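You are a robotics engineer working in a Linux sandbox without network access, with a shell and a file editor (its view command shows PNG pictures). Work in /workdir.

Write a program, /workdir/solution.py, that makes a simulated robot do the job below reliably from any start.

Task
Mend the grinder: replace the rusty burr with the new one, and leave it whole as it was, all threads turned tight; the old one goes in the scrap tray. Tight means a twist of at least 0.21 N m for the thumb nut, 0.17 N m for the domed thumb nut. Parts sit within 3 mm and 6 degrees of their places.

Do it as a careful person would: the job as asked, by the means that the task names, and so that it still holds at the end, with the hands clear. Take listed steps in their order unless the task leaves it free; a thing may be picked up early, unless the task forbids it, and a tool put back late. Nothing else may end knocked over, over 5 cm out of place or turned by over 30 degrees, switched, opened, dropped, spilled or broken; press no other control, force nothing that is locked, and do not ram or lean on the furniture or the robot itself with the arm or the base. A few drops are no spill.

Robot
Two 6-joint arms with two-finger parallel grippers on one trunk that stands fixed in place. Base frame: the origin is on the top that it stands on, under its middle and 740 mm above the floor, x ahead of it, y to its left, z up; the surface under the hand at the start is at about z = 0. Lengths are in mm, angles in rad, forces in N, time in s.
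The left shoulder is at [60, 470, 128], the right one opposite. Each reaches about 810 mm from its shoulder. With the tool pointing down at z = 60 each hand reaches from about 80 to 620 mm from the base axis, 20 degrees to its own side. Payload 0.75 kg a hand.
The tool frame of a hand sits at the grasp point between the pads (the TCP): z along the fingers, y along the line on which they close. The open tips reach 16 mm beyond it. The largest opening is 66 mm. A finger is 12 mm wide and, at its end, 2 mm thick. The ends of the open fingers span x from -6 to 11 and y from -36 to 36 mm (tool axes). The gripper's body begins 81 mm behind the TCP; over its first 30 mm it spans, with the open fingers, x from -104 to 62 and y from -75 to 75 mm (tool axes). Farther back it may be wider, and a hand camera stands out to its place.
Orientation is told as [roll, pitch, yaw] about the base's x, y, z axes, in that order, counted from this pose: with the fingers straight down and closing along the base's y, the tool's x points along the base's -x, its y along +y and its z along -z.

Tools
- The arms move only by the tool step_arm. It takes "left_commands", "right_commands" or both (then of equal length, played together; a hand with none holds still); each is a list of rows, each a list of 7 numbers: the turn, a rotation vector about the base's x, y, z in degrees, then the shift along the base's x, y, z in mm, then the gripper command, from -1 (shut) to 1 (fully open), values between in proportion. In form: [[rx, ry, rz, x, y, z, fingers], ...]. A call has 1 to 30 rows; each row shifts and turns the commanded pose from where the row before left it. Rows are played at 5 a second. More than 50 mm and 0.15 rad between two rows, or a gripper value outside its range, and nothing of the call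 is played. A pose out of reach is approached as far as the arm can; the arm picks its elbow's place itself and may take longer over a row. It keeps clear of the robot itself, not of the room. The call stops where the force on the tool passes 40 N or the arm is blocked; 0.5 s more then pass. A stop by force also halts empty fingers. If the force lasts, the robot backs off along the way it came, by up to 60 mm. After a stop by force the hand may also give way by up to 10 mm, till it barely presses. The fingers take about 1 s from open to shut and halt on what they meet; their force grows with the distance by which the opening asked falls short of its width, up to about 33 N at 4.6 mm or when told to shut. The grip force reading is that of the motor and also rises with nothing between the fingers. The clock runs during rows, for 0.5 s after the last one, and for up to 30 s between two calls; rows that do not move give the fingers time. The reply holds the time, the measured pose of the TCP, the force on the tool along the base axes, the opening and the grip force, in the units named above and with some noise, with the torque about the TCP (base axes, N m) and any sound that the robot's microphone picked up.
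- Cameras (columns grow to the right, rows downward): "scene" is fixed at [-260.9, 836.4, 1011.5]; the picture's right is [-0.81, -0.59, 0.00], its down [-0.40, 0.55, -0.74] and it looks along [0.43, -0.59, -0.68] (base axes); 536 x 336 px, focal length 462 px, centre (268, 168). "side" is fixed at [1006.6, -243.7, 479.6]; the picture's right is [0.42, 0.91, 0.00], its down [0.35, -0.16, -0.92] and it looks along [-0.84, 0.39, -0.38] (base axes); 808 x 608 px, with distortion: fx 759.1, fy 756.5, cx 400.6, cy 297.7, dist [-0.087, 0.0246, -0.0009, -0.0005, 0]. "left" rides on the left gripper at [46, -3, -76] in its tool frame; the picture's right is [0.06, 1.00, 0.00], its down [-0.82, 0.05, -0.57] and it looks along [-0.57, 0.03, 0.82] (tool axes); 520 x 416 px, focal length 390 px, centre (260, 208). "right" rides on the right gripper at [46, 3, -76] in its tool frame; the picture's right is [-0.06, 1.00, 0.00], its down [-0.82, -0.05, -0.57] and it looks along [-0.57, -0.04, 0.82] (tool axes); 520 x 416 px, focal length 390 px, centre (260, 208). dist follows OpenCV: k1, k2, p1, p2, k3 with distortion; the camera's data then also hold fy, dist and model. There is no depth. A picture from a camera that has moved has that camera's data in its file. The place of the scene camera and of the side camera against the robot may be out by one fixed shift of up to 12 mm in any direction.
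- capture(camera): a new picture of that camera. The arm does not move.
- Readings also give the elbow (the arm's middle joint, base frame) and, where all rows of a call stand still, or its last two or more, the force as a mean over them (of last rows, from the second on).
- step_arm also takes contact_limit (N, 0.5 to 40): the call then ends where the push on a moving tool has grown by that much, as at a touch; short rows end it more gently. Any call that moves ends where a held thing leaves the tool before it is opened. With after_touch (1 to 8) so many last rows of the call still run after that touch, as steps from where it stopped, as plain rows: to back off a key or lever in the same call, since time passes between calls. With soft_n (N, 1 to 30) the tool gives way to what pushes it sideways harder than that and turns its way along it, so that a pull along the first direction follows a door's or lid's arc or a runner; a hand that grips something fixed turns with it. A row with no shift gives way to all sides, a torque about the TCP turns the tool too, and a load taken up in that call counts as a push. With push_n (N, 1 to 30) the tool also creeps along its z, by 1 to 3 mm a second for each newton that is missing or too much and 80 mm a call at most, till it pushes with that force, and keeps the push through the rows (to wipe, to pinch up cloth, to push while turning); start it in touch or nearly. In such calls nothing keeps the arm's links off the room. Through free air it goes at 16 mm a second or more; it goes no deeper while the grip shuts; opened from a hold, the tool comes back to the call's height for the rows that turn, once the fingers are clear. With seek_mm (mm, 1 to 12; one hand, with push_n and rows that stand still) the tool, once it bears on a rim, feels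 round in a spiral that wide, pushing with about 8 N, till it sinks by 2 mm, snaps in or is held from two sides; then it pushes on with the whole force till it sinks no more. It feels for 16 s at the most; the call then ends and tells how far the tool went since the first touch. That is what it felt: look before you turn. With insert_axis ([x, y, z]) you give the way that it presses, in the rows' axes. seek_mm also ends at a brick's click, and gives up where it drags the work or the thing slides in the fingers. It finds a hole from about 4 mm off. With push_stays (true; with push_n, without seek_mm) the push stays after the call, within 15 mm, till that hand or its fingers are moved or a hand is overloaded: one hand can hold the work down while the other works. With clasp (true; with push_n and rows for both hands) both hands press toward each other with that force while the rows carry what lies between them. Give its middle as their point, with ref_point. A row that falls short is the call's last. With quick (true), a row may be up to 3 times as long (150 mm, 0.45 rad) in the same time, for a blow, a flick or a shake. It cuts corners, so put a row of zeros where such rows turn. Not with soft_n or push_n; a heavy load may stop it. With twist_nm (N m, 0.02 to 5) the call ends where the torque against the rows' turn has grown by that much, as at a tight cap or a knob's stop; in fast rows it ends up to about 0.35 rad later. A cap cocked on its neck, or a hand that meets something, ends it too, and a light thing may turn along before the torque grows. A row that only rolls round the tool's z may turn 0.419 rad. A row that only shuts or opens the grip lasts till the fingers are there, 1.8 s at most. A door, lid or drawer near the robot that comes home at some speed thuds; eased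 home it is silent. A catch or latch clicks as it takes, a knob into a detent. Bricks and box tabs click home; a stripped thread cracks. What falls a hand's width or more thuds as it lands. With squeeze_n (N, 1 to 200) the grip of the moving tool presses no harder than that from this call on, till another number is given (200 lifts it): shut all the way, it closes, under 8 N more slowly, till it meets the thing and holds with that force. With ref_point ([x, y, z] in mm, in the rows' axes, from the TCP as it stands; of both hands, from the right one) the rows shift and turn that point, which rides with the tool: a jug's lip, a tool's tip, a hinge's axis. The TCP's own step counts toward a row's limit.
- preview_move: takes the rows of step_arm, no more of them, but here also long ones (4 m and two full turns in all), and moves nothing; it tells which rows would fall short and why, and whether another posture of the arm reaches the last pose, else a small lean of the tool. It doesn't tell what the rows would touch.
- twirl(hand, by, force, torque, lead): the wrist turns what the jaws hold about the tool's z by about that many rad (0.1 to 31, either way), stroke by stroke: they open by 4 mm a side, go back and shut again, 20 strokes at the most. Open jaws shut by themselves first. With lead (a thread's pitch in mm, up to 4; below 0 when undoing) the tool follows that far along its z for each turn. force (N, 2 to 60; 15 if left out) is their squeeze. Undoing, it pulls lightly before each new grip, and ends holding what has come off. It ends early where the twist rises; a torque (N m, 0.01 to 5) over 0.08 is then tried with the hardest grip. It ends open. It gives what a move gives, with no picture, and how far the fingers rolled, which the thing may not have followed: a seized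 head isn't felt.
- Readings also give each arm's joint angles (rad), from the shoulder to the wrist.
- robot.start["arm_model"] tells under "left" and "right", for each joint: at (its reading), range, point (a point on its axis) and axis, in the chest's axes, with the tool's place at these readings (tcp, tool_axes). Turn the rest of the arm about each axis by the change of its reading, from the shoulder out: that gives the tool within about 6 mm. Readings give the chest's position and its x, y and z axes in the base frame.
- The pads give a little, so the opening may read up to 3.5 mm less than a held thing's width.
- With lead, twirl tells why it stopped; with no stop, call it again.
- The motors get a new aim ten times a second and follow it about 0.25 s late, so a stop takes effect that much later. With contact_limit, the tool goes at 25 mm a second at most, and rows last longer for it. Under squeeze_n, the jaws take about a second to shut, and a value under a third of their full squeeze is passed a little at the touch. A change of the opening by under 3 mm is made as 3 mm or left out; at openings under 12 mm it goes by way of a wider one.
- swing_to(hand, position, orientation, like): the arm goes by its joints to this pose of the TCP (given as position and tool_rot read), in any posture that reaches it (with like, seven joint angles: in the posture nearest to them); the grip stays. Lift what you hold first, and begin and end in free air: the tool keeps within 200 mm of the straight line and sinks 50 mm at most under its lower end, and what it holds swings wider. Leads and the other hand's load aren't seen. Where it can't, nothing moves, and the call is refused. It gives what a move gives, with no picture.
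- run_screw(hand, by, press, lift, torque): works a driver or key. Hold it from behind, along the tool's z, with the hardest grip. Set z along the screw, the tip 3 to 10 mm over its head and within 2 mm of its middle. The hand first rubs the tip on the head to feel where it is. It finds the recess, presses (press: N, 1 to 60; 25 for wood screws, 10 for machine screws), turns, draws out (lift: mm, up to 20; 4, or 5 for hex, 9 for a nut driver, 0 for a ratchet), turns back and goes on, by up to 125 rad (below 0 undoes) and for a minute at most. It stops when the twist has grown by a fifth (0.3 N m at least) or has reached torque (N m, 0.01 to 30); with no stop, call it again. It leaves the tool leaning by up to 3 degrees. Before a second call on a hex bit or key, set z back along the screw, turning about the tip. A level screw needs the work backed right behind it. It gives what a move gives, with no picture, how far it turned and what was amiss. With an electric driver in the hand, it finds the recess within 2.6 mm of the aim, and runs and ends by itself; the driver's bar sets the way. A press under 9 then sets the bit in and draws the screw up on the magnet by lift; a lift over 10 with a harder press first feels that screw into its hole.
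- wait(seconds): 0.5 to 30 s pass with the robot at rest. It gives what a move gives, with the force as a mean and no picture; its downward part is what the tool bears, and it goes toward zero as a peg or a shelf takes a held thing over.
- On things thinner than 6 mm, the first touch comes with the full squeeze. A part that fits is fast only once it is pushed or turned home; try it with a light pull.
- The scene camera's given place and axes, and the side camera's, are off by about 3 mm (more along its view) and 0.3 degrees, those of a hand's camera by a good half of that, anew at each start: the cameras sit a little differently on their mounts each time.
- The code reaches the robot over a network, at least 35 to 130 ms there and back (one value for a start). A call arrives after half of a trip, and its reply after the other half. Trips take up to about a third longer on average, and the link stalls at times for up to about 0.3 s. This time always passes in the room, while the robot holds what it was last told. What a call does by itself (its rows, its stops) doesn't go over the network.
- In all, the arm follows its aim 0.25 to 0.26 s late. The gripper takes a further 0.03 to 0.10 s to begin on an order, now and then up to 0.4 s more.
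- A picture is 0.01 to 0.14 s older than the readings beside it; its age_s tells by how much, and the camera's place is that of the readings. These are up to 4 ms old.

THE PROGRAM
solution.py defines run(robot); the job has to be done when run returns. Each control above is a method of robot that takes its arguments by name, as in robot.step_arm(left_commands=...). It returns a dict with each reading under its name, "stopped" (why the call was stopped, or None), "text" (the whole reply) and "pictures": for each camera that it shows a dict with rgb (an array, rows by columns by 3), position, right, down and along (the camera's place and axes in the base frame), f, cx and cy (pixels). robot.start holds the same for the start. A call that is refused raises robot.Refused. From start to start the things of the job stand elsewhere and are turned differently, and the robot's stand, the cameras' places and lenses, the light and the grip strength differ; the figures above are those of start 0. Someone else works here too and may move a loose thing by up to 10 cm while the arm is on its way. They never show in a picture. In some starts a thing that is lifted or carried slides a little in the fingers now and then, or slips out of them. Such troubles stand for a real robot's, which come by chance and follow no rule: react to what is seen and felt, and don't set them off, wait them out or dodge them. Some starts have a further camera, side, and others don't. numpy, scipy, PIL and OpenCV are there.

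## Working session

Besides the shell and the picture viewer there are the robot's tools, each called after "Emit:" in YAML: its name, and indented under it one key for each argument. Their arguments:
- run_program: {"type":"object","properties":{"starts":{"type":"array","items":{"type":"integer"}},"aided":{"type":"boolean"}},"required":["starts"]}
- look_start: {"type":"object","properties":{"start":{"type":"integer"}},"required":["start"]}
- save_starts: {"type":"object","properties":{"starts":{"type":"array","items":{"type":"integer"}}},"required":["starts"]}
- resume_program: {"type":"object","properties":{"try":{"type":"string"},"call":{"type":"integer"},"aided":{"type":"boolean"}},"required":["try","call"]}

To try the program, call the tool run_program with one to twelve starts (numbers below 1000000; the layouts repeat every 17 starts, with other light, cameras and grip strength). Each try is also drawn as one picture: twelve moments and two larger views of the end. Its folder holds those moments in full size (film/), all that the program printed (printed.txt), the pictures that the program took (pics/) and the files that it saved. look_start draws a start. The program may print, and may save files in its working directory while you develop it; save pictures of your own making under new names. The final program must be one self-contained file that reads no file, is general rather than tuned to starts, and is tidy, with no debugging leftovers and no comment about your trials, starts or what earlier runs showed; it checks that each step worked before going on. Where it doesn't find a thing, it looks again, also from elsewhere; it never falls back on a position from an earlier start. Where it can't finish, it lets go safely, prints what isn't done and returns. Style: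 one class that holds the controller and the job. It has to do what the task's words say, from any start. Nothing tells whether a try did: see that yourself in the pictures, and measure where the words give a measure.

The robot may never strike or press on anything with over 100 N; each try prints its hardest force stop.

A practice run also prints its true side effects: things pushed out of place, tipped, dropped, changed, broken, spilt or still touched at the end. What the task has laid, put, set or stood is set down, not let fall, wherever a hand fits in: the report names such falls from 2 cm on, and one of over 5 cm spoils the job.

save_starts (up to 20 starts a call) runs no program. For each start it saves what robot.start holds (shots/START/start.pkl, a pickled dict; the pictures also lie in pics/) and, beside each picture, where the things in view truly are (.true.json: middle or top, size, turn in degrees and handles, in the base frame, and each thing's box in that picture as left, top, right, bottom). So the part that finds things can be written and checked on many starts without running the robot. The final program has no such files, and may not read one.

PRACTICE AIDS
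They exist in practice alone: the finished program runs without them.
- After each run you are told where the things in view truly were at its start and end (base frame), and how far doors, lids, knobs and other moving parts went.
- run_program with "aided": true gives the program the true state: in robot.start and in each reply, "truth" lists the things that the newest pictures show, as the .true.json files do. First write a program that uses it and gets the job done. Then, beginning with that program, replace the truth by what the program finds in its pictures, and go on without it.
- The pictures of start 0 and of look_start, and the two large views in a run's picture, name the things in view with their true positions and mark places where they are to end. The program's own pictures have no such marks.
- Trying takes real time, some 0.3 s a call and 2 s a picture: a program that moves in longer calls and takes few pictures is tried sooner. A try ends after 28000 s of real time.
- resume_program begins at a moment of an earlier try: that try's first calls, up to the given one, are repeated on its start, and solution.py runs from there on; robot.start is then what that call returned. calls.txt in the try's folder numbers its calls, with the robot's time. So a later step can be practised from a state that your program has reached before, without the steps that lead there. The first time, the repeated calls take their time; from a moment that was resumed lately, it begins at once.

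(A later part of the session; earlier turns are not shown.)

```bash
cd /workdir; cat p4_pics.py p6_see.py
```

```text
# ---------------------------------------------------------------------------- pictures

WIDEST_SLIDE = 64
LIKELY = 0.2


def develop(picture):
    """A picture as lightness and warmth of colour, whose steps a colour cast leaves alone."""
    rgb = picture["rgb"].astype(np.float32)
    layers = np.dstack([0.25 * np.sqrt(rgb.mean(2) + 4), np.log((rgb[..., 0] + 14) / (rgb[..., 2] + 14))])
    return Record(rgb=rgb, layers=cv2.GaussianBlur(layers, (0, 0), 0.8), f=picture["f"],
                  centre=np.array([picture["cx"], picture["cy"]]) - 0.5, size=np.array(rgb.shape[1::-1]),
                  maps={}, hits={}, masked=False, unexplained=np.ones(rgb.shape[:2], np.float32))


def project(view, camera, points):
    local = carry(inverse(camera), points)
    return view.f * local[..., :2] / np.maximum(local[..., 2:], 1e-3) + view.centre


def sample(image, pixels):
    pixels = pixels.astype(np.float32)
    return cv2.remap(image, pixels[..., 0], pixels[..., 1], cv2.INTER_LINEAR, borderMode=cv2.BORDER_REPLICATE)


def step_strength(steps, contrast):
    """Size of steps in (lightness, warmth), and whether they have the expected sense."""
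    size = np.hypot(steps[..., 0], steps[..., 1])
    return size, ((steps * contrast).sum(-1) >= 0.25 * size * np.abs(contrast).sum(-1))


def crossings(view, seen, reach):
    """Offset and strength of the picture's edges along the normal through each model point."""
    offsets = np.arange(-reach - 2, reach + 3)
    pixels = seen.pixels[:, None] + offsets[:, None] * seen.normals[:, None]
    sideways = 1.5 * seen.normals[:, None, ::-1] * (-1, 1)
    profile = sum(sample(view.layers, pixels + k * sideways) for k in (-1, 0, 1)) / 3
    size, right_sense = step_strength(profile[:, :-2] - profile[:, 2:], CONTRAST[seen.contrast][:, None])
    before, here, after = size[:, :-2], size[:, 1:-1], size[:, 2:]
    peak = (here >= before) & (here > after) & right_sense[:, 1:-1]
    fraction = np.clip(0.5 * (before - after) / np.minimum(before - 2 * here + after, -1e-6), -0.5, 0.5)
    return offsets[2:-2] + fraction, np.where(peak, np.clip((here - 0.03) / 0.15, 0, 1), 0)


def edge_map(view, direction, contrast):
    """How well each pixel's surroundings show an edge facing one of 16 directions."""
    if (direction, contrast) not in view.maps:
        if "slopes" not in view.maps:
            view.maps["slopes"] = [cv2.Sobel(view.layers, cv2.CV_32F, *order) / 4 for order in ((1, 0), (0, 1))]
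        across, down = view.maps["slopes"]
        c, s = heading(direction * np.pi / 8)[:2].astype(np.float32)
        size, right_sense = step_strength(-c * across - s * down, CONTRAST[contrast].astype(np.float32))
        purity = size ** 2 / ((across ** 2 + down ** 2).sum(2) + 1e-6)
        score = np.clip((size - 0.04) / 0.15, 0, 1) * purity ** 4 * right_sense * view.unexplained
        score = cv2.GaussianBlur(cv2.dilate(score, np.ones((3, 3), np.uint8)), (0, 0), 1.0)
        view.maps[direction, contrast] = np.pad(score - cv2.blur(score, (25, 25)) / 2, WIDEST_SLIDE)
    return view.maps[direction, contrast]


def slide(view, seen, reach):
    """The shift in pixels at which the model points lie best on edges, and their summed score."""
    total = np.zeros((reach + 1, reach + 1), np.float32)
    directions = np.round(bearing(seen.normals.T) * 8 / np.pi).astype(int) % 16
    for (u, v), direction, contrast in zip(np.round(seen.pixels).astype(int) + WIDEST_SLIDE - reach, directions, seen.contrast):
        total += edge_map(view, direction, contrast)[v:v + 2 * reach + 1:2, u:u + 2 * reach + 1:2]
    row, column = np.unravel_index(total.argmax(), total.shape)
    return 2.0 * np.array([column, row]) - reach, total[row, column]


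def score(guess):
    return guess.score


def distinct(guesses, shape, most):
    """The first of the guesses that aren't much like an earlier one."""
    marks, kept = shape.middle + 20 * np.array([-UP, UP, heading(0) * bool(shape.period)]), []
    for guess in guesses:
        if all(np.linalg.norm(carry(guess.pose, marks) - carry(other.pose, marks), axis=1).max() > 7 for other in kept):
            kept.append(guess)
    return kept[:most]


def support(views, names):
    """The share of these things' edges that the pictures bear out, and how many points that rests on."""
    hits = np.concatenate([view.hits.get(name, ()) for view, name in product(views, names)])
    return hits.sum() / (len(hits) + 4), len(hits)


def slip(pose, size):
    """Covariance of a held thing that may have slid along the fingers or swung about the pads, by about so much."""
    lever = np.eye(6)
    lever[:3, 3:] = np.cross(np.eye(3), pose[:3, 3] - PAD * UP).T
    return lever @ np.diag((size * np.r_[0.25, 0.1, 0.8, np.radians([0.3, 1.5, 0.9])]) ** 2) @ lever.T


    # ------------------------------------------------------------------------ the model of the scene

    def add(self, name, shape):
        size = len(self.covariance)
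        self.covariance = np.pad(self.covariance, (0, 6))
        self.things[name] = Record(slot=slice(size, size + 6), shape=shape, on=None, pose=frame(), known=False)

    def enter(self, name, on, pose, doubt):
        """Start afresh with a thing, from its pose relative to what it is on."""
        thing = self.things[name]
        thing.on, thing.pose, thing.known = on, pose, True
        self.covariance[thing.slot], self.covariance[:, thing.slot] = 0, 0
        self.doubt(name, doubt)

    def doubt(self, name, more):
        """Add to the uncertainty of a thing, in the axes of what it is on."""
        slot = self.things[name].slot
        self.covariance[slot, slot] += more

    def doubt_arm(self, hand):
        """The zeros of an arm's joints are off by degrees, yet over the table its tool is off by a few millimetres only."""
        self.enter(hand, None, frame(), spread(3.5, 2.2, 0.3, 0.3))
        self.enter(hand + " joints", None, np.zeros(6), np.diag(JOINT_DOUBT ** 2))
        motions = self.joint_motions(hand, frame(TOOL_DOWN, self.arms[hand].shoulder * (1, 0.7, 0) + (320, 0, 100)))
        mixing = np.eye(len(self.covariance))
        mixing[self.things[hand].slot, self.things[hand + " joints"].slot][:3] = -motions[:, :3].T
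        self.covariance = mixing @ self.covariance @ mixing.T

    def hand_over(self, name, to, doubt):
        """From now on the thing moves with another (or with nothing)."""
        self.enter(name, to, inverse(self.where(to)) @ self.where(name), doubt)

    def forget(self, name):
        self.hand_over(name, None, spread())
        for member in self.family(name):
            self.things[member].known = False

    def where(self, name):
        """The true pose of a thing in the base frame."""
        if name is None:
            return frame()
        if name in HANDS:
            return nudged(self.reading(name), self.arm_error(name, self.reading(name)))
        return self.where(self.things[name].on) @ self.things[name].pose

    def middle(self, name):
        return carry(self.where(name), self.things[name].shape.middle)

    def motions(self, name):
        """How a thing moves with every unknown of its own, as a six-vector in the base frame."""
        thing, motions = self.things[name], np.zeros((6, len(self.covariance)))
        motions[:, thing.slot] = np.kron(np.eye(2), self.where(thing.on)[:3, :3])
        if name in HANDS:
            motions[:, self.things[name + " joints"].slot] = self.joint_motions(name, self.reading(name)).T
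        return motions

    def chain(self, name):
        """A thing, what it is on, what that is on, and so on."""
        return [] if name is None else [name] + self.chain(self.things[name].on)

    def family(self, name):
        """A thing and all that is on it."""
        return [member for member in self.things if name in self.chain(member)]

    def known(self):
        return [name for name, thing in self.things.items() if thing.known and thing.shape.edges]

    def held(self, hand):
        return next((name for name in PARTS if self.things[name].on == hand), None)

    def poses(self):
        return {name: thing.pose for name, thing in self.things.items()}

    def correct(self, poses, change):
        for name, thing in self.things.items():
            thing.pose = (np.add if name.endswith("joints") else nudged)(poses[name], change[thing.slot])

    # ------------------------------------------------------------------------ seeing

    def photograph(self, hand):
        """Take a picture; whatever may have shifted since the last one becomes less certain."""
        arm, now = self.arms[hand], self.reading(hand)
        travel = gap(arm.last_look, now)
        drift = min(0.25 + 0.007 * np.linalg.norm(travel[:3]) + 0.4 * np.linalg.norm(travel[3:]), 1.5)
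        self.doubt(hand, spread(drift, drift, 0.06 + 0.15 * drift, 0.1 + 0.2 * drift))
        for name in self.known():
            if self.things[name].on is None:
                self.doubt(name, spread(0.2, 0, 0, 0.04 if name == "board" else 0.15))
            elif self.things[name].on == hand:
                self.doubt(name, slip(self.things[name].pose, min(drift, 1.2)))
        arm.last_look = now
        return self.as_view(hand, self.robot.capture(camera=hand)["pictures"][hand])

    def as_view(self, hand, picture):
        view = develop(picture)
        view.hand, view.opening = hand, self.width(hand)
        camera, view.fingers = self.things[hand + " camera"].pose, np.zeros(view.rgb.shape[:2], np.uint8)
        edges = finger_edges(view.opening)
        for finger in (edges[:3], edges[3:]):
            tips = project(view, camera, [end for edge in finger for end in edge[2:4]])
            far = [tips[i] + 700 * unit(tips[i + 1] - tips[i]) for i in (0, 4)]
            cv2.fillConvexPoly(view.fingers, cv2.convexHull(np.vstack([tips, far]).astype(np.int32)), 1)
        view.fingers = cv2.dilate(view.fingers, np.ones((11, 11), np.uint8))
        return view

    def in_sight(self, view, points, border=3, past=()):
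        """Which points are in the picture, and hidden by neither the fingers nor a known thing."""
        camera = self.where(view.hand + " camera")
        eye, pixels = camera[:3, 3], project(view, camera, points)
        sight = ((points - eye) @ camera[:3, 2] > 20) & (pixels > border).all(1) & (pixels < view.size - 1 - border).all(1)
        if view.hand + " fingers" in past or not sight.any():
            return sight
        points, pixels = points[sight], pixels[sight].astype(int)
        _, y, z = carry(inverse(self.where(view.hand)), points).T
        between = (z < FINGER_TIP) & (np.abs(y) < view.opening / 2 + 0.1 * np.minimum(FINGER_TIP - z, 40) - 0.5)
        blocked, rays = (view.fingers[pixels[:, 1], pixels[:, 0]] > 0) & ~between, unit(points - eye)
        for name in {*self.known(), *past}:
            shape, pose = self.things[name].shape, self.where(name)
            towards = carry(pose, shape.middle) - eye
            if (rays @ towards).max() ** 2 > towards @ towards - shape.size ** 2:
                blocked |= hidden(shape.solids, carry(inverse(pose), points), carry(inverse(pose), eye))
        sight[sight] = ~blocked
        return sight

    def edges_in(self, view, names, spacing=4.5):
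        """The points of these things' edges that the model expects to be visible."""
        camera, rows = self.where(view.hand + " camera"), []
        for index, name in enumerate(names):
            pose = self.where(name)
            eye = carry(inverse(pose), camera[:3, 3])
            for edge in self.things[name].shape.edges:
                points, along, outward = trace(edge, eye, spacing * max(np.linalg.norm(eye), 80) / view.f)
                rows.append((carry(pose, points), along @ pose[:3, :3].T, outward @ pose[:3, :3].T,
                             np.full(len(points), edge[1]), np.full(len(points), index)))
        columns = [np.concatenate(column) for column in zip(*rows)]
        sight = self.in_sight(view, columns[0], past=names)
        points, along, outward, contrast, owner = (column[sight] for column in columns)
        pixels = project(view, camera, points)
        normals = unit(project(view, camera, points + 0.1 * along) - pixels)[:, ::-1] * (1, -1)
        normals *= np.copysign(1, ((project(view, camera, points + 0.1 * outward) - pixels) * normals).sum(1))[:, None]
        return Record(points=points, pixels=pixels, normals=normals, contrast=contrast, owner=owner)

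    def sensitivity(self, view, names, seen, directions):
        """How far each point moves in the picture, along its direction, with every unknown."""
        camera = self.where(view.hand + " camera")
        local = carry(inverse(camera), seen.points)
        slope = np.c_[directions, -(directions * local[:, :2]).sum(1) / local[:, 2]] * view.f / local[:, 2:]
        slope = slope @ camera[:3, :3].T
        jacobian = np.zeros((len(local), len(self.covariance)))
        movers = [(seen.owner == i, name, 1) for i, name in enumerate(names)]
        for rows, name, sign in movers + [(np.ones(len(local), bool), view.hand + " camera", -1)]:
            for link in self.chain(name) if rows.any() else ():
                lever = seen.points[rows] - self.where(link)[:3, 3]
                jacobian[rows] += sign * np.c_[slope[rows], np.cross(lever, slope[rows])] @ self.motions(link)
        return jacobian

    def first_guess(self, view, names, reach):
        """The likeliest change of the unknowns that slides these things onto their edges."""
        seen = self.edges_in(view, names)
        if len(seen.points) < 12:
            return None
        shift, _ = slide(view, seen, reach)
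        jacobian = np.array([self.sensitivity(view, names, seen, np.tile(axis, (len(seen.points), 1))).mean(0) for axis in np.eye(2)])
        return self.covariance @ jacobian.T @ np.linalg.solve(jacobian @ self.covariance @ jacobian.T + np.eye(2), shift)

    def fit(self, view, names, change=None, widest=12.0):
        """Fit the things' edges to the picture and update the filter; notes in the view how well each fits."""
        size, before = len(self.covariance), self.poses()
        change = np.zeros(size) if change is None else change
        for share, least in ((1.3, 2.5), (1.0, 2.5), (0.7, 2), (0.45, 2), (0.3, 1.5), (0.15, 1.2), (0, 1), (0, 1)):
            self.correct(before, change)
            seen = self.edges_in(view, names)
            if len(seen.points) < 6:
                self.correct(before, 0 * change)
                return
            jacobian = self.sensitivity(view, names, seen, seen.normals)
            expected = np.sqrt(np.maximum(((jacobian @ self.covariance) * jacobian).sum(1), 0))
            width = np.maximum(share * np.minimum(expected, widest), least)
            offsets, strength = crossings(view, seen, int(2.5 * width.max()) + 1)
            votes = strength * np.exp(-0.5 * (offsets / width[:, None]) ** 2)
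            total = votes.sum(1)
            residual = (votes * offsets).sum(1) / (total + 1e-9)
            weighted = jacobian.T * total / (total + 0.15) / (1.5 + width) ** 2
            information = weighted @ jacobian
            gain = np.linalg.solve(np.eye(size) + self.covariance @ information, self.covariance)
            change = gain @ (weighted @ residual + information @ change)
        self.correct(before, change)
        self.covariance = (gain + gain.T) / 2
        telling = sample(view.unexplained, seen.pixels[None])[0] > 0.5
        view.hits.update({name: np.minimum(2 * total[telling & (seen.owner == i)], 1) for i, name in enumerate(names)})

    def find_fingers(self, hand):
        """Learn from the fingers in the first picture how the camera sits on the hand."""
        view, names = self.as_view(hand, self.robot.start["pictures"][hand]), [hand + " fingers"]
        self.fit(view, names, self.first_guess(view, names, 24), widest=6)

    def missing(self, view, name, least=0.4):
        """Whether a thing, with all that is on it, should be plain to see in the picture, and isn't."""
        share, count = support([view], self.family(name))
        return count >= (60 if name == "body" else 30) and share < least

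    def look(self, hand, *watched):
        """Take a picture and bring the model up to date, following watched things that have moved a little."""
        view, names = self.photograph(hand), self.known()
        if not names:
            return view
        before, covariance, tilting = self.poses(), self.covariance, self.motions(hand)[3:5]
        if np.trace(tilting @ covariance @ tilting.T) > np.radians(1.7) ** 2:
            self.fit(view, names, self.first_guess(view, names, 56), widest=8)
            return view
        self.fit(view, names)
        strayed = [name for name in dict.fromkeys(("body", self.held(hand), *watched))
                   if name in names and self.things[name].on != "body"
                   and self.missing(view, name, 0.7 if name == self.held(hand) else 0.55)]
        if strayed:
            self.correct(before, np.zeros(len(covariance)))
            self.covariance = covariance
            for name in strayed:
                self.follow(view, name)
            self.fit(view, names)
        return view

    def follow(self, view, name):
        """Find a thing again close to where it was."""
        thing, pose, tool = self.things[name], self.where(name), self.where(view.hand)
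        if thing.on in HANDS:
            swings = [0] if PARTS[name].tight else np.radians(np.arange(-42, 43, 6))
            poses = [swung(frame(place=slid * tool[:3, 2]) @ pose, angle * tool[:3, 1], carry(tool, PAD * UP))
                     for slid, angle in product((-4, 0, 4, 8), swings)]
        else:
            poses = [swung(pose, angle * UP, self.middle(name))
                     for angle in np.radians(np.arange(-15, 16, 3) if thing.shape.period else [0])]
        stayed, moved = self.match(view, name, [pose], 4), self.match(view, name, poses, 10 if thing.on in HANDS else WIDEST_SLIDE)
        if moved and moved[0].score > max(LIKELY, stayed[0].score + 0.08 if stayed else 0):
            thing.pose = inverse(self.where(thing.on)) @ moved[0].pose
            self.doubt(name, slip(thing.pose, 2) + spread(1) if thing.on in HANDS else spread(3, 0, 0, 3))

    def match(self, view, name, poses, reach):
        """Slide a thing level from each pose to where it lies best on the picture's edges; best first."""
        thing, camera, found = self.things[name], self.where(view.hand + " camera"), []
        kept, eye = thing.pose, camera[:3, 3]
        for pose in poses:
            thing.pose = inverse(self.where(thing.on)) @ pose
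            seen = self.edges_in(view, self.family(name), 6)
            if len(seen.points) >= 10:
                shift, total = slide(view, seen, reach)
                anchor = seen.points.mean(0)
                ray = camera[:3, :3] @ np.append((project(view, camera, anchor) + shift - view.centre) / view.f, 1)
                way = eye + ray * (anchor[2] - eye[2]) / ray[2] - anchor
                found.append(Record(score=total / (len(seen.points) + 8), pose=frame(place=way) @ pose))
        thing.pose = kept
        return sorted(found, key=score, reverse=True)
```

```bash
cd /workdir; cat p8_plan.py
```

```text
    # ------------------------------------------------------------------------ keeping clear

    def obstacles(self, *but):
        """Points all over the known things that no hand holds."""
        names = [name for name in self.known() if name not in but and self.things[name].on not in HANDS]
        return np.vstack([MAST] + [carry(self.where(name), self.things[name].shape.cloud) for name in names])

    def headroom(self, points, beyond=0.0):
        return (points[:, 2] - self.ground(points, beyond)).min()

    def before_leaflet(self, points):
        """How far the points stay in front of the leaflet that leans behind the board."""
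        foot = self.where("board")[0, 3] + BOARD_HALF[1] + 20 if self.things["board"].known else 490
        return (foot + 0.4 * points[:, 2] - points[:, 0]).min()

    def has_room(self, tool, cloud, least, most, margin, above=0.5, beyond=0.0):
        """Whether the hand, at openings from least to most, keeps a margin from the points and stays above the ground."""
        tips = [(x, side * (most / 2 + 2), FINGER_TIP) for x, side in product((-1.9, 8.2), (-1, 1))]
        corners = carry(tool, np.vstack([tips, PALM_POINTS]))
        return (self.headroom(corners, beyond) > above and self.before_leaflet(corners) > margin
                and distance_to_hand(carry(inverse(tool), cloud), least, most).min() > margin)

    def can_pass(self, hand, tool, cloud):
        """Whether the hand and its load may travel through this pose; unknown ground is given a wide berth."""
        name = self.held(hand)
        if name:
            pose, shape = tool @ self.things[name].pose, self.things[name].shape
            points, others = carry(pose, shape.cloud), carry(inverse(pose), cloud)
            if min(self.headroom(points), self.before_leaflet(points), distance_to(shape.solids, others).min()) < 24:
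                return False
        beyond = 110 if abs(tool[1, 3]) > 300 else BOARD_TOP
        return (self.has_room(tool, cloud, 0, self.width(hand) if name else FULL_OPENING, 16, 20, beyond)
                and (self.things["body"].known or tool[2, 3] > 225))

    def fly(self, hand, goal, opening=None):
        """Go to a true pose: up as far as the things on the way ask, across, and down."""
        start, cloud, floor = self.where(hand), self.obstacles(), 0
        way = np.array([start] + self.path(hand, start, goal, 25, 0.125))
        for pose in way:
            height = max(floor, pose[2, 3])
            while height < 400 and not self.can_pass(hand, self.within_reach(hand, raised(pose, height - pose[2, 3])), cloud):
                floor = height = height + 8
        way = [self.within_reach(hand, pose) for pose in raised(way, np.maximum(floor - way[:, 2, 3], 0))]
        # The tool trails its aim, so the aim waits at each corner.
        rise, descent = (2 * (floor > pose[2, 3]) for pose in (start, goal))
        self.move(hand, *way[:1] * rise, *way, *way[-1:] * descent, goal, pace=30, opening=opening)

    def go_home(self, hand):
        if not self.arms[hand].idle:
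            self.fly(hand, frame(TOOL_DOWN, self.arms[hand].shoulder * (1, 0.92, 0) + (220, 0, 290)))
            self.arms[hand].idle = True

    def travel(self, hand, goal, opening=None):
        """Go to a true pose, with the other hand out of the way."""
        self.go_home(self.other(hand))
        self.fly(hand, goal, opening)

    # ------------------------------------------------------------------------ choosing grips and places

    def rise(self, name):
        """How far a part has to go straight up to be free."""
        return self.pin_height(name) + 5 - self.above_seat(name) if self.on_pin(name) else 20

    def grips(self, name):
        """Tool poses, in a part's own frame, at which the pads close squarely on it."""
        part, pose = PARTS[name], self.where(name)
        spins = np.arange(4) * np.pi / 2 if name == "crank" else np.arange(24) * np.pi / 12 + bearing(pose[2])
        spins = np.array([upright(0, 0, 0, spin) for spin in spins if abs(pose[2, :3] @ heading(spin + np.pi / 2)) < 0.26])
        hold = PINCH @ frame(place=(3 * bool(part.tight), 0, 0))
        leans = np.array([raised(pitched(-lean), part.shape.pad + 4.6 * abs(np.sin(lean)) * np.cos(lean)) @ hold
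                          for lean in np.radians(np.arange(-180, 180, 5))])
        return (spins.reshape(-1, 1, 4, 4) @ leans).reshape(-1, 4, 4)

    def pinches(self, name):
        """Tool poses, in a part's own frame, that close on it any way round; they do for moving it to a better place."""
        pose = self.where(name)
        yaws, leans = np.arange(24) * np.pi / 12 + bearing(pose[:, 2]), np.radians(np.arange(-50, 51, 10))
        return inverse(pose) @ np.array([upright(*point + up * UP, yaw) @ pitched(lean) @ PINCH for point, up, yaw, lean
                                         in product(carry(pose, PARTS[name].shape.holds), (0, 3), yaws, leans)])

    def corridor(self, hand, tools, rise):
        """The strain of taking these tool poses and going straight up from them."""
        return np.maximum(self.strain(hand, tools), self.strain(hand, raised(tools, rise)))

    def can_grip(self, name, pose, grip, rise, cloud, margin, above=0.5):
        """Whether the hand has room to open round a part at this pose, and to go up from it."""
        shape = PARTS[name].shape
        width, opening = span(shape, grip)
        return (distance_to_hand(carry(inverse(grip), shape.cloud), opening, opening).min() > 0.5
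                and all(self.has_room(raised(pose @ grip, up), cloud, width, opening, margin, above) for up in (0, rise / 3, rise)))

    def its_seat(self, name):
        """A target: poses for the part with a price for each, and what else a placing there has to meet."""
        part = PARTS[name]
        places = [self.seat(name) @ upright(0, 0, 0, yaw) for yaw in np.arange(part.ahead, 6.2, part.shape.period or np.pi / 12)]
        lean = self.lean_at(self.nearer_hand(self.seat(name)[:3, 3]), name) + 0.1 if part.tight else 0.46
        return Record(places=np.array(places), price=np.zeros(len(places)), rise=self.pin_height(name) + (2 if part.tight else 5),
                      tilt=0, lean=lean, margin=0.5, spacing=None, halfway=False, on="body")

    def the_tray(self):
        places = [self.where("tray") @ upright(0, 0, TRAY_FLOOR, yaw) for yaw in np.arange(24) * np.pi / 12]
        return Record(places=np.array(places), price=np.zeros(24), rise=30, tilt=0, lean=0.6, margin=2, spacing=None,
                      halfway=False, on="tray")

    def aside(self, name, tilt=0, toward=None, attitude=frame()):
        """Free places on the board: near the grinder, or handy for the arm that is to go on toward a place."""
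        spots = carry(self.where("board"), list(product(range(-350, 351, 20), range(-110, 111, 20), [0])))
        taken = cKDTree(np.vstack([self.obstacles(name), *self.keep_off])[:, :2])
        from_grinder = apart(spots, self.where("body")[:3, 3])
        free = (taken.query(spots[:, :2])[0] > PARTS[name].shape.width / 2 + 30) & (from_grinder > 135)
        spots, price = spots[free], from_grinder[free] / 80
        if toward is not None:
            price += (np.maximum(apart(spots, self.arms[self.nearer_hand(toward)].shoulder) - 530, 0) / 20) ** 2
        turned = np.array([upright(0, 0, 0, yaw) for yaw in np.arange(12) * np.pi / 6]) @ attitude
        places = np.array([upright(*spot) for spot in spots])[:, None] @ turned
        return Record(places=places.reshape(-1, 4, 4), price=np.repeat(price, 12), rise=30, tilt=tilt, lean=np.pi,
                      margin=10, spacing=26, halfway=toward is not None, on=None)

    def next_tools(self, name, poses):
        """The tool poses that would take a part up again from poses of one tilt: from above, or so as to stand it up."""
        shape = PARTS[name].shape
        if tilt_of(poses[0]) < 1:
            tools = poses.copy()
            tools[:, :3, :3] = TOOL_DOWN
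            return raised(tools, shape.pad + PAD)
        return poses @ inverse(poses[0]) @ upright(*carry(poses[0], shape.holds[-1]), bearing(-poses[0, :3, 2])) @ pitched(-0.87) @ PINCH

    def placement(self, hand, name, grip, target, cloud, limit=np.inf):
        """The easiest pose at the target for a part in this grip, with its cost, if one costs less than the limit."""
        shape, poses = PARTS[name].shape, target.places
        if np.pi - tilt_of(grip) > target.lean + 0.1 * self.leeway(hand):
            return None
        if target.tilt:
            spin = yaw_of(grip)
            lying = resting(shape, pitched(np.copysign(target.tilt, grip[:3, 2] @ heading(spin))) @ upright(0, 0, 0, -spin))
            if carry(lying, shape.cloud)[:, 2].max() > shape.width + 25:
                return None
            poses = poses @ lying
        if abs((poses[0] @ grip)[2, 2]) < 0.45 or abs((poses[0] @ grip)[2, 1]) > 0.55:
            return None
        costs = self.corridor(hand, poses @ grip, target.rise) + target.price
        if target.halfway:
            next_tools = self.next_tools(name, poses)
            costs += np.min([*(self.corridor(either, next_tools, 20) for either in HANDS), np.full(len(poses), 100)], 0)
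        for i in np.argsort(costs)[:300]:
            if costs[i] >= limit:
                break
            if target.spacing and (self.inside_board(carry(poses[i], shape.cloud)).min() < 16 or distance_to(
                    shape.solids, carry(inverse(poses[i]), np.vstack([cloud, *self.keep_off]))).min() < target.spacing):
                continue
            if target.halfway and not self.has_room(next_tools[i], cloud, 0, FULL_OPENING, 8, -np.inf):
                continue
            if self.can_grip(name, poses[i], grip, target.rise, cloud, target.margin - 2 * self.leeway(hand), -3):
                return Record(pose=poses[i], cost=costs[i])
        return None

    def plan(self, name, target, rough=False):
        """The hand and the grip that bring a part from where it lies to a target most easily, if any do."""
        pose, rise, cloud = self.where(name), self.rise(name), self.obstacles(name)
        grips = self.pinches(name) if rough else self.grips(name)
        # The camera sees best how a long part is turned where the fingers close along its x; slanting faces slip.
        price = 4 * np.abs(grips[:, 1, 1]) * bool(PARTS[name].shape.period) + 4 * np.abs(np.sin(2 * np.arcsin(0.999 * grips[:, 2, 1])))
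        options = [(cost, hand, grip) for hand in HANDS for cost, grip in zip(self.corridor(hand, pose @ grips, rise) + price, grips)]
        best, plan, placings = np.inf, None, 0
        for cost, hand, grip in sorted(options, key=lambda option: option[0]):
            if cost + target.price.min() >= best or placings > (8 if target.spacing else 200):
                break
            if self.can_grip(name, pose, grip, rise, cloud, -1.5 if rough else 0.5):
                cost += 0 if self.on_pin(name) or self.can_grip(name, pose, grip, rise, cloud, 5) else 3
                found = self.placement(hand, name, grip, target, cloud, best - cost)
                if found:
                    best, plan = cost + found.cost, (hand, grip)
                placings += plan is not None
        return plan

    def as_it_lies(self, name):
        """What describes the free places for a part that keeps its present tilt."""
        return partial(self.aside, name, 0, self.seat(name)[:3, 3], resting(PARTS[name].shape, self.where(name)))

    def detour(self, name, toward):
        """A half-way target for a part that can't go to its place at once, and the plan for that.

        It is let go as nearly upright as can be; failing that, it is laid where it is easier to get at.
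        """
        tilts = [tilt for tilt in np.radians([0, 15, 30, 95, 110]) if tilt < max(tilt_of(self.where(name)) - 0.7, 0.1)]
        stages = [partial(self.aside, name, tilt, toward) for tilt in tilts]
        for stage, rough in [*product(stages, (False, True) if name == "crank" else [False]), *product([self.as_it_lies(name)], (False, True))]:
            plan = self.plan(name, stage(), rough)
            if plan:
                return stage, plan
        raise Setback(f"the fingers can't get at the {name}")
```

```bash
cd /workdir; sed -n 1,250p p9_job.py
```

```text
    # ------------------------------------------------------------------------ picking up and setting down

    def square_in(self, hand, name):
        return abs(self.width(hand) - PARTS[name].shape.width) < 3.5

    def gripping(self, hand, name):
        """Whether the shut fingers have a part between them, and not just its pin."""
        return self.arms[hand].opening == 0 and (self.square_in(hand, name) if self.on_pin(name) else self.width(hand) > 5)

    def watch(self, hand, name):
        """Look, and make sure that a part is still there: in the fingers, or where it was."""
        view, on, lost = self.look(hand, name), self.things[name].on, None
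        if on == hand:
            if not self.gripping(hand, name):
                raise Setback(f"the {name} has left the fingers")
        elif on == "body" and self.missing(view, on):
            lost = on
        elif self.missing(view, name, PARTS[name].shape.proof - 0.15 if on != "body" else 0.25 * (name in self.handled)):
            lost = name
        if lost:
            self.forget(lost)
            raise Setback(f"the {lost} isn't where it was")
        return view

    def approach(self, hand, name, tool, rise):
        """Bring the open fingers down round a part; tool() gives the pose, from where the part is seen by then."""
        planned, top = self.middle(name), max(rise + 12, 45)
        self.arms[hand].wide = span(PARTS[name].shape, inverse(self.where(name)) @ tool())[1]
        self.travel(hand, self.within_reach(hand, raised(tool(), top)), self.arms[hand].wide)
        for up in [up for up in (60, 30, 14, 0) if up < top - 8]:
            self.watch(hand, name)
            if apart(self.middle(name), planned) > 12:
                raise Setback(f"the {name} has been moved")
            self.move(hand, self.within_reach(hand, raised(tool(), up)))
        self.watch(hand, name)
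        self.settle(hand, tool())

    def grip(self, hand, name, squeeze=FULL_SQUEEZE):
        self.play(hand, opening=0, rest=1, squeeze_n=squeeze)
        self.handled.add(name)
        if not self.gripping(hand, name):
            self.forget(name)
            raise Setback(f"the fingers have missed the {name}")

    def hold(self, hand, name, pose):
        """From now on a part moves with the hand, at this pose in the tool's frame."""
        self.enter(name, hand, pose, slip(pose, 1) + spread(0.5, 1, 1, 0.5))
        self.arms[hand].taken = pose

    def take(self, hand, name, grip):
        self.approach(hand, name, lambda: self.where(name) @ grip, self.rise(name))
        self.grip(hand, name)
        self.hold(hand, name, inverse(self.where(hand)) @ self.where(name))
        self.lift(hand, name)

    def lift(self, hand, name):
        """Raise a held part straight up, along its pin if it is on one, till it is free."""
        start, on_pin, hitches = self.where(hand), self.on_pin(name), 0
        top = start[2, 3] + self.rise(name)
        for count in range(1, 30):
            here = self.where(hand)[:3, 3]
            if here[2] > top - 3:
                self.watch(hand, name)
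                return
            sideways = self.seat(name)[:3, 3] - self.where(name)[:3, 3] if on_pin else start[:3, 3] - here
            up = min(12 if on_pin else 25, top + 2 - here[2])
            self.glide(hand, frame(start[:3, :3], here + (*sideways[:2], up)), pace=5)
            hitch = self.where(hand)[2, 3] - here[2] < 0.3 * up
            hitches += hitch
            if hitches > 4:
                break
            if on_pin and (hitch or count % 3 == 0):
                self.watch(hand, name)
        self.sink(hand, lambda above: raised(start, above), 0)
        self.let_go(hand, name, "body" if on_pin else None)
        raise Setback(f"the {name} sticks")

    def sink(self, hand, tool, until):
        """Go down to tool(until) in short steps; returns False if something bears the load sooner."""
        above = self.where(hand)[2, 3] - tool(0)[2, 3]
        heights = np.linspace(above, until, int(abs(above - until) / 7.5) + 2)[1:]
        return all(self.land(hand, tool(height)) for height in heights)

    def let_go(self, hand, name, on):
        """Open the fingers round a part that something else bears now, and go up clear of it; a tilted one settles anew."""
        self.hand_over(name, on, spread(1.5, 1.5, 3, 2))
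        self.bed_down(name)
        if tilt_of(self.where(name)) > 0.2 and not self.on_pin(name):
            self.forget(name)
        self.ease(hand, self.arms[hand].wide)
        start = self.where(hand)
        for up in (16, max(self.rise(name) + 12, 45)):
            self.move(hand, self.within_reach(hand, raised(start, up)), pace=4 + up / 8)
            if self.things[name].known:
                self.watch(hand, name)
        self.locate(name)

    def set_down(self, hand, name, target):
        """Carry a held part to a target, which target() describes, and stand it there."""
        for _ in range(ATTEMPTS):
            there = target()
            found = self.placement(hand, name, inverse(self.things[name].pose), there, self.obstacles(name))
            if not found:
                raise Setback(f"there is no place for the {name}")

            def tool(above):
                return raised(found.pose, above) @ inverse(self.things[name].pose)

            self.travel(hand, self.within_reach(hand, tool(60 if there.on else 30)))
            if not there.on:
                break
            before = self.where(there.on)[:3, 3]
            if self.missing(self.look(hand, there.on), there.on):
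                self.forget(there.on)
                self.locate(there.on)
            elif apart(self.where(there.on)[:3, 3], before) < 5:
                break
        self.watch(hand, name)
        self.move(hand, tool(5))
        self.sink(hand, tool, -16)
        self.let_go(hand, name, there.on)

    def bring(self, name, target):
        """Pick a part up so that it can go to the target, righting it or passing it on first if need be."""
        for _ in range(ATTEMPTS):
            self.locate(name)
            plan = self.plan(name, target())
            if plan:
                self.take(plan[0], name, plan[1])
                return plan[0]
            halfway, (hand, grip) = self.detour(name, target().places[0, :3, 3])
            self.take(hand, name, grip)
            self.set_down(hand, name, halfway)
        raise Setback(f"no grip brings the {name} to its place")

    def check_grip(self, hand, name):
        """Look at a held part; if it has slid or swung far in the fingers, it has to be taken anew."""
        view = self.watch(hand, name)
        change = self.things[name].pose @ inverse(self.arms[hand].taken)
        slid = np.linalg.norm(carry(change, PAD * UP) - PAD * UP)
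        if slid > (4.5 if PARTS[name].tight else 7) or tilt_of(change) > 0.25 or not self.square_in(hand, name):
            raise Setback(f"the {name} has shifted in the fingers")
        return view

    def hover(self, hand, name, tool, height):
        """Bring a held part exactly over its seat; tool(height) gives the pose for a height above that."""
        for _ in range(4):
            self.move(hand, self.within_reach(hand, tool(height)))
            self.check_grip(hand, name)
            if self.is_at(hand, self.within_reach(hand, tool(height)), 0.9, 4):
                return

    def line_up(self, hand, name, tool):
        """Bring a held part just over its pin."""
        top, planned = self.pin_height(name), self.seat(name)[:3, 3]
        if not self.is_at(hand, tool(top + 10), 5, 12):
            self.travel(hand, self.within_reach(hand, tool(top + 22)))
        if self.missing(self.check_grip(hand, name), "body") or apart(self.seat(name)[:3, 3], planned) > 12:
            self.forget("body")
            raise Setback("the grinder has been moved")
        self.move(hand, self.within_reach(hand, tool(top + 12)))
        self.check_grip(hand, name)
        self.hover(hand, name, tool, top + 4.5)

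    def insert(self, hand, name):
        """Lower a held part over its pin until it rests, feeling round where it catches on a ledge."""
        part = PARTS[name]
        found = self.placement(hand, name, inverse(self.things[name].pose), self.its_seat(name), self.obstacles(name))
        if not found:
            raise Setback(f"the {name} sits badly in the fingers")
        yaw, offset = yaw_of(inverse(self.seat(name)) @ found.pose), np.zeros(3)

        def tool(height):
            place = frame(place=(*offset[:2], height)) @ self.seat(name) @ upright(0, 0, 0, yaw + offset[2])
            return place @ inverse(self.things[name].pose)

        steps = np.diff(FEELERS, axis=0) @ turn(-yaw_of(tool(0)) * UP)
        feelers = {ledge: iter(steps) for ledge in (self.pin_height(name), *part.ledges, 0)}
        self.line_up(hand, name, tool)
        lowest = self.above_seat(name)
        while True:
            ledge = next((ledge for ledge in feelers if ledge < lowest + min(1.5, ledge / 3)), 0)
            self.land(hand, tool(max(lowest - 10, ledge - 6)))
            self.check_grip(hand, name)
            above = self.above_seat(name)
            if above < -4 or lowest - 1.5 < above < part.seated:
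                return
            if above < lowest - 1.5:
                lowest = above
                if above < min(part.ledges) - 2:
                    offset[:2] += 0.8 * gap(tool(above), self.where(hand))[:2]
                continue
            step = next(feelers[ledge], None)
            if step is None:
                raise Setback(f"the {name} won't go down")
            offset += step
            self.glide(hand, self.within_reach(hand, tool(above + 4)))

    # ------------------------------------------------------------------------ threads

    def on_axis(self, hand, name, twist):
        """The tool pose for turning a nut, at this twist of the wrist."""
        seat = self.seat(name)[:3, 3]
        pads = seat + (PARTS[name].shape.pad + np.clip(self.above_seat(name), 1, 7)) * UP
        return self.within_reach(hand, upright(*pads, self.azimuth(hand, seat) + twist) @ frame(TOOL_DOWN, PAD * UP))

    def lean_at(self, hand, name):
        """How far the hand has to lean to reach a nut."""
        return np.pi - tilt_of(self.on_axis(hand, name, 0))

    def stroke_range(self, hand, name, tool=None, half=WIDEST_TWIST):
        """The least and the greatest twist of the widest stroke that has room round a nut; a leaning hand turns less."""
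        width, cloud, runs = PARTS[name].shape.width, self.obstacles(name), [[]]
        for twist in np.linspace(-WIDEST_TWIST, WIDEST_TWIST, 64):
            if self.has_room(tool(twist) if tool else self.on_axis(hand, name, twist), cloud, width, width + GAPE, 2.5):
                runs[-1].append(twist)
            else:
                runs.append([])
        run = max(runs, key=lambda run: len(run) - 2 * abs(np.mean(run or [0])))
        if len(run) < 6:
            raise Setback(f"there is no room to turn the {name}")
        if self.lean_at(hand, name) > 0.035:
            half = min(half, np.arcsin(min(0.09 / self.lean_at(hand, name), 0.93)))
        middle = np.clip(0, min(run[0] + half, np.mean(run)), max(run[-1] - half, np.mean(run)))
        return max(run[0], middle - half), min(run[-1], middle + half)

    def twist(self, hand, name):
        return wrap(yaw_of(self.where(hand)) - self.azimuth(hand, self.seat(name)[:3, 3]))

    def ready_stroke(self, hand, name, twist):
        """Open the fingers, roll back to this twist, and return to the nut's axis; a stroke may drag the grinder."""
        self.roll(hand, twist - self.twist(hand, name), PARTS[name].shape.width + GAPE)
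        self.doubt("body", spread(1.2, 0, 0, 0.8))
        self.watch(hand, name)
        if not self.is_at(hand, self.on_axis(hand, name, twist), 1.3, 3):
            self.settle(hand, self.on_axis(hand, name, twist))

    def stroke(self, hand, name, by, **options):
        """Turn the gripped nut, which climbs or sinks with that; returns whether a rise in twist ended it."""
        before = self.twist(hand, name)
        stopped = self.roll(hand, by, **options)
        lead = (self.twist(hand, name) - before) / (2 * np.pi) * THREAD_PITCH
        above = self.above_seat(name)
        self.things[name].pose = raised(self.things[name].pose, np.clip(above + lead, 0, THREAD_LENGTH) - above)
        self.doubt(name, spread(z=0.05 + abs(lead) / 3))
        return stopped

    def comes_free(self, hand):
        """Pull lightly on the gripped nut; returns whether it has come up."""
        start = self.where(hand)
```

```bash
cd /workdir; sed -n 251,500p p9_job.py
```

```text
        if all(self.glide(hand, self.within_reach(hand, raised(start, up))) > -lag for up, lag in ((5.5, 3), (14, 7))):
            return True
        self.glide(hand, start)
        return False

    def unscrew(self, name):
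        """Turn a nut off its thread and lift it; returns the hand that holds it."""
        hand = self.nearer_hand(self.seat(name)[:3, 3])
        low, high = self.stroke_range(hand, name)
        self.approach(hand, name, partial(self.on_axis, hand, name, low), 25)
        next_pull = (THREAD_LENGTH - (self.above_seat(name) if name in self.handled else 0)) / THREAD_PITCH
        for turns in np.arange(high - low, 2 * np.pi * MOST_TURNS, high - low) / (2 * np.pi):
            self.grip(hand, name)
            self.stroke(hand, name, high - low)
            if turns > next_pull:
                pose, next_pull = inverse(self.where(hand)) @ self.where(name), turns + 0.2
                if self.comes_free(hand):
                    self.hold(hand, name, pose)
                    self.watch(hand, name)
                    return hand
                self.doubt("body", spread(1.5, 0, 0, 1))
            self.ready_stroke(hand, name, low)
        raise Setback(f"the {name} doesn't come off")

    def catch_thread(self, hand, name):
        """Set a held nut on its stud and turn it, pressing lightly, till a pull no longer lifts it."""
        offset, leaning = FEELERS[0], tilt_of(self.things[name].pose) < np.radians(176.5)

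        def tool(height, twist):
            seat, grip = self.seat(name)[:3, 3] + (*offset[:2], height), inverse(self.things[name].pose)
            return self.within_reach(hand, upright(*seat, self.azimuth(hand, seat) + twist - yaw_of(grip)) @ grip, seat)

        low, high = self.stroke_range(hand, name, partial(tool, THREAD_LENGTH), 0.9 if leaning else WIDEST_TWIST)
        twists = np.linspace(high, low, int((high - low) / 0.38) + 2)
        press = 0.032 * apart(self.seat(name)[:3, 3], self.arms[hand].shoulder)
        for offset in FEELERS[:7]:
            self.line_up(hand, name, partial(tool, twist=high))
            self.sink(hand, partial(tool, twist=high), self.pin_height(name) - 7)
            rest = self.above_seat(name)
            self.glide(hand, *[tool(rest - press, twist) for twist in twists], tool(rest - 2, low))
            if not self.comes_free(hand):
                self.enter(name, "body", raised(PARTS[name].seat, THREAD_LENGTH), spread(0.4, 0.7, 1, 0.2))
                return
        raise Setback(f"the {name} doesn't catch its thread")

    def screw_on(self, hand, name):
        """Run a nut that is on its stud down the thread, and tighten it."""
        low, high = self.stroke_range(hand, name)
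        if not self.is_at(hand, self.on_axis(hand, name, self.twist(hand, name)), 5, 8):
            self.approach(hand, name, partial(self.on_axis, hand, name, high), 25)
        for _ in range(int(2 * np.pi * MOST_TURNS / (high - low))):
            self.ready_stroke(hand, name, high)
            self.grip(hand, name, SLIPPING_TWIST / PARTS[name].shape.grip_lever)
            stopped = self.stroke(hand, name, low - high, step=0.3 if self.above_seat(name) > 2.5 else 0.15, twist_nm=RUNNING_TWIST)
            if (stopped or self.above_seat(name) < 0.1) and self.tighten(hand, name, high):
                return
        raise Setback(f"the {name} doesn't come tight")

    def tighten(self, hand, name, high):
        """Draw a nut up with the hardest grip till the twist is enough; returns False if it still runs freely."""
        for attempt in range(4):
            self.ready_stroke(hand, name, high - 0.15 * attempt)
            self.grip(hand, name)
            readings = [0, 0]
            for count in range(24):
                self.stroke(hand, name, -0.03)
                readings.append(self.reply[hand + "_wrist_torque"][2])
                twist = np.mean(readings[-3:])
                if twist > RUNNING_TWIST and self.above_seat(name) > 3.5:
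                    self.back_off(hand)
                    self.unscrew(name)
                    raise Setback(f"the {name} has jammed on its thread")
                if twist > PARTS[name].tight + TWIST_MARGIN * (1 - attempt / 6):
                    self.tightened.add(name)
                    self.ease(hand)
                    return True
                if count > 10 and twist < 0.8 * RUNNING_TWIST:
                    return False
        raise Setback(f"the fingers slip on the {name} before it is tight")

    # ------------------------------------------------------------------------ the job

    def survey(self):
        self.locate("body", (330, 0))
        if not self.things["board"].known:
            for side in (0, 0.7):
                self.view_of(self.middle("hopper"), 240, side, self.other(self.nearer_hand(self.middle("body"))))
            self.find_board()
        left, right = carry(self.where("board"), [(-230, -60, 0), (230, 0, 0)])
        self.locate("new burr", left)
        self.keep_off = [carry(self.where("new burr"), SHAPES["peg"].cloud)]
        if not self.things["peg"].known:
            self.search("peg", left, within=90, rounds=1)
        self.locate("tray", right)

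    def take_off(self, name):
        """Take a part off the grinder and stand it on the board."""
        self.locate("body")
        self.locate(name)
        aside = partial(self.aside, name)
        if PARTS[name].tight and self.on_pin(name):
            self.set_down(self.unscrew(name), name, aside)
        elif tilt_of(self.where(name)) > 0.2 or apart(self.middle(name), self.where("body")[:3, 3]) < 115:
            self.set_down(self.bring(name, aside), name, aside)

    def scrap(self, name):
        for thing in ("body", "tray", name):
            self.locate(thing)
        if not self.in_tray(name):
            self.set_down(self.bring(name, self.the_tray), name, self.the_tray)
        if not self.in_tray(name):
            raise Setback(f"the {name} isn't in the tray")

    def misfit(self, name):
        """Whether a part is seen to be off its seat; the crank droops till its nut is tight."""
        miss, period = gap(self.seat(name), self.where(name)), PARTS[name].shape.period
        askew = abs(wrap(yaw_of(self.where(name)) - yaw_of(self.seat(name)), period)) if period else 0
        droop = np.radians(7) if name == "crank" and "domed nut" not in self.tightened else 0
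        return np.hypot(*miss[:2]) > 2.5 or miss[2] > PARTS[name].seated + 0.3 or max(tilt_of(self.where(name)) - droop, askew) > np.radians(6)

    def seat_it(self, name):
        """From now on a part is taken to be on its seat."""
        yaw = yaw_of(inverse(self.seat(name)) @ self.where(name))
        self.enter(name, "body", PARTS[name].seat @ upright(0, 0, 0, yaw), spread(0.4, 0.2, 0.3, 0.5))

    def put_on(self, name):
        """Put a part back on its seat."""
        self.locate("body")
        self.locate(name)
        if not self.on_pin(name) or self.misfit(name):
            hand = self.bring(name, partial(self.its_seat, name))
            self.insert(hand, name)
            self.let_go(hand, name, "body")
        if self.misfit(name):
            raise Setback(f"the {name} isn't on its seat")
        if name != "crank":
            self.seat_it(name)

    def fasten(self, name):
        """Put a nut back on its stud and turn it tight."""
        self.locate("body")
        self.locate(name)
        hand = self.nearer_hand(self.seat(name)[:3, 3])
        if not self.on_pin(name):
            hand = self.bring(name, partial(self.its_seat, name))
            self.catch_thread(hand, name)
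        if name not in self.tightened:
            self.screw_on(hand, name)
        self.seat_it(name)
        self.back_off(hand)

    def check(self):
        """Look the mended grinder and the tray over once more."""
        self.doubt("crank", spread(0.5, 0.5, 4, 2))
        for side in (0.8, -0.8):
            self.view_of(self.middle("hopper"), 220, side)
        for name in ABOVE_THE_BURR:
            if self.misfit(name):
                print(f"The {name} seems to sit askew.")
        view = self.view_of(self.middle("tray"), 220)
        for name in ("tray", "rusty burr"):
            if self.missing(view, name):
                self.forget(name)
        self.scrap("rusty burr")

    def back_off(self, hand):
        """Raise the fingers above everything; they open first, unless they are shut on nothing."""
        start = self.where(hand)
        self.ease(hand, self.arms[hand].wide if self.width(hand) > 3 else None)
        if start[2, 3] < 205:
            self.glide(hand, self.within_reach(hand, raised(start, 15)), pace=5)
            self.move(hand, self.within_reach(hand, raised(start, max(205 - start[2, 3], 30))), pace=20)

    def recover(self):
        """Get the hands empty and clear after a setback; what they still hold is stood on the board."""
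        for hand in HANDS:
            name = self.held(hand)
            for action in (self.put_away, self.lower_away, self.back_off) if name or not self.arms[hand].idle else ():
                try:
                    action(hand)
                except (Setback, self.robot.Refused):
                    continue

    def put_away(self, hand):
        name = self.held(hand)
        if name and self.gripping(hand, name):
            self.lift(hand, name)
            stands = self.placement(hand, name, inverse(self.things[name].pose), self.aside(name), self.obstacles(name))
            self.set_down(hand, name, partial(self.aside, name) if stands else self.as_it_lies(name))

    def lower_away(self, hand):
        """Give up what a hand is said to hold; if it is still in the fingers, it is first lowered till it rests."""
        name, start = self.held(hand), self.where(hand)
        if name:
            gripping = self.gripping(hand, name)
            self.forget(name)
            if gripping:
                self.sink(hand, lambda above: raised(start, above - start[2, 3]), 0)

    def attempt(self, text, step, *args):
        """Do one step of the job, trying again after a setback; returns whether it worked."""
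        for _ in range(ATTEMPTS):
            try:
                step(*args)
                return True
            except (Setback, self.robot.Refused) as setback:
                print(f"Setback ({text}): {setback}")
                self.recover()
        return False

    def steps(self):
        return ([("find the things", self.survey)]
                + [(f"take off the {name}", self.take_off, name) for name in reversed(ABOVE_THE_BURR)]
                + [("put the rusty burr in the tray", self.scrap, "rusty burr")]
                + [(f"put on the {name}", self.fasten if PARTS[name].tight else self.put_on, name)
                   for name in ("new burr", *ABOVE_THE_BURR)]
                + [("check the work", self.check)])

    def run(self):
        for hand in HANDS:
            self.find_fingers(hand)
            self.fix_aim(hand)
        steps = self.steps()
        while steps and self.attempt(*steps[0]):
            steps.pop(0)
        for hand in HANDS:
            self.attempt(f"withdraw the {hand} hand", self.go_home, hand)
        print("Not done: " + "; ".join(step[0] for step in steps) if steps else "The grinder is mended.")


def run(robot):
    GrinderRepair(robot).run()
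```

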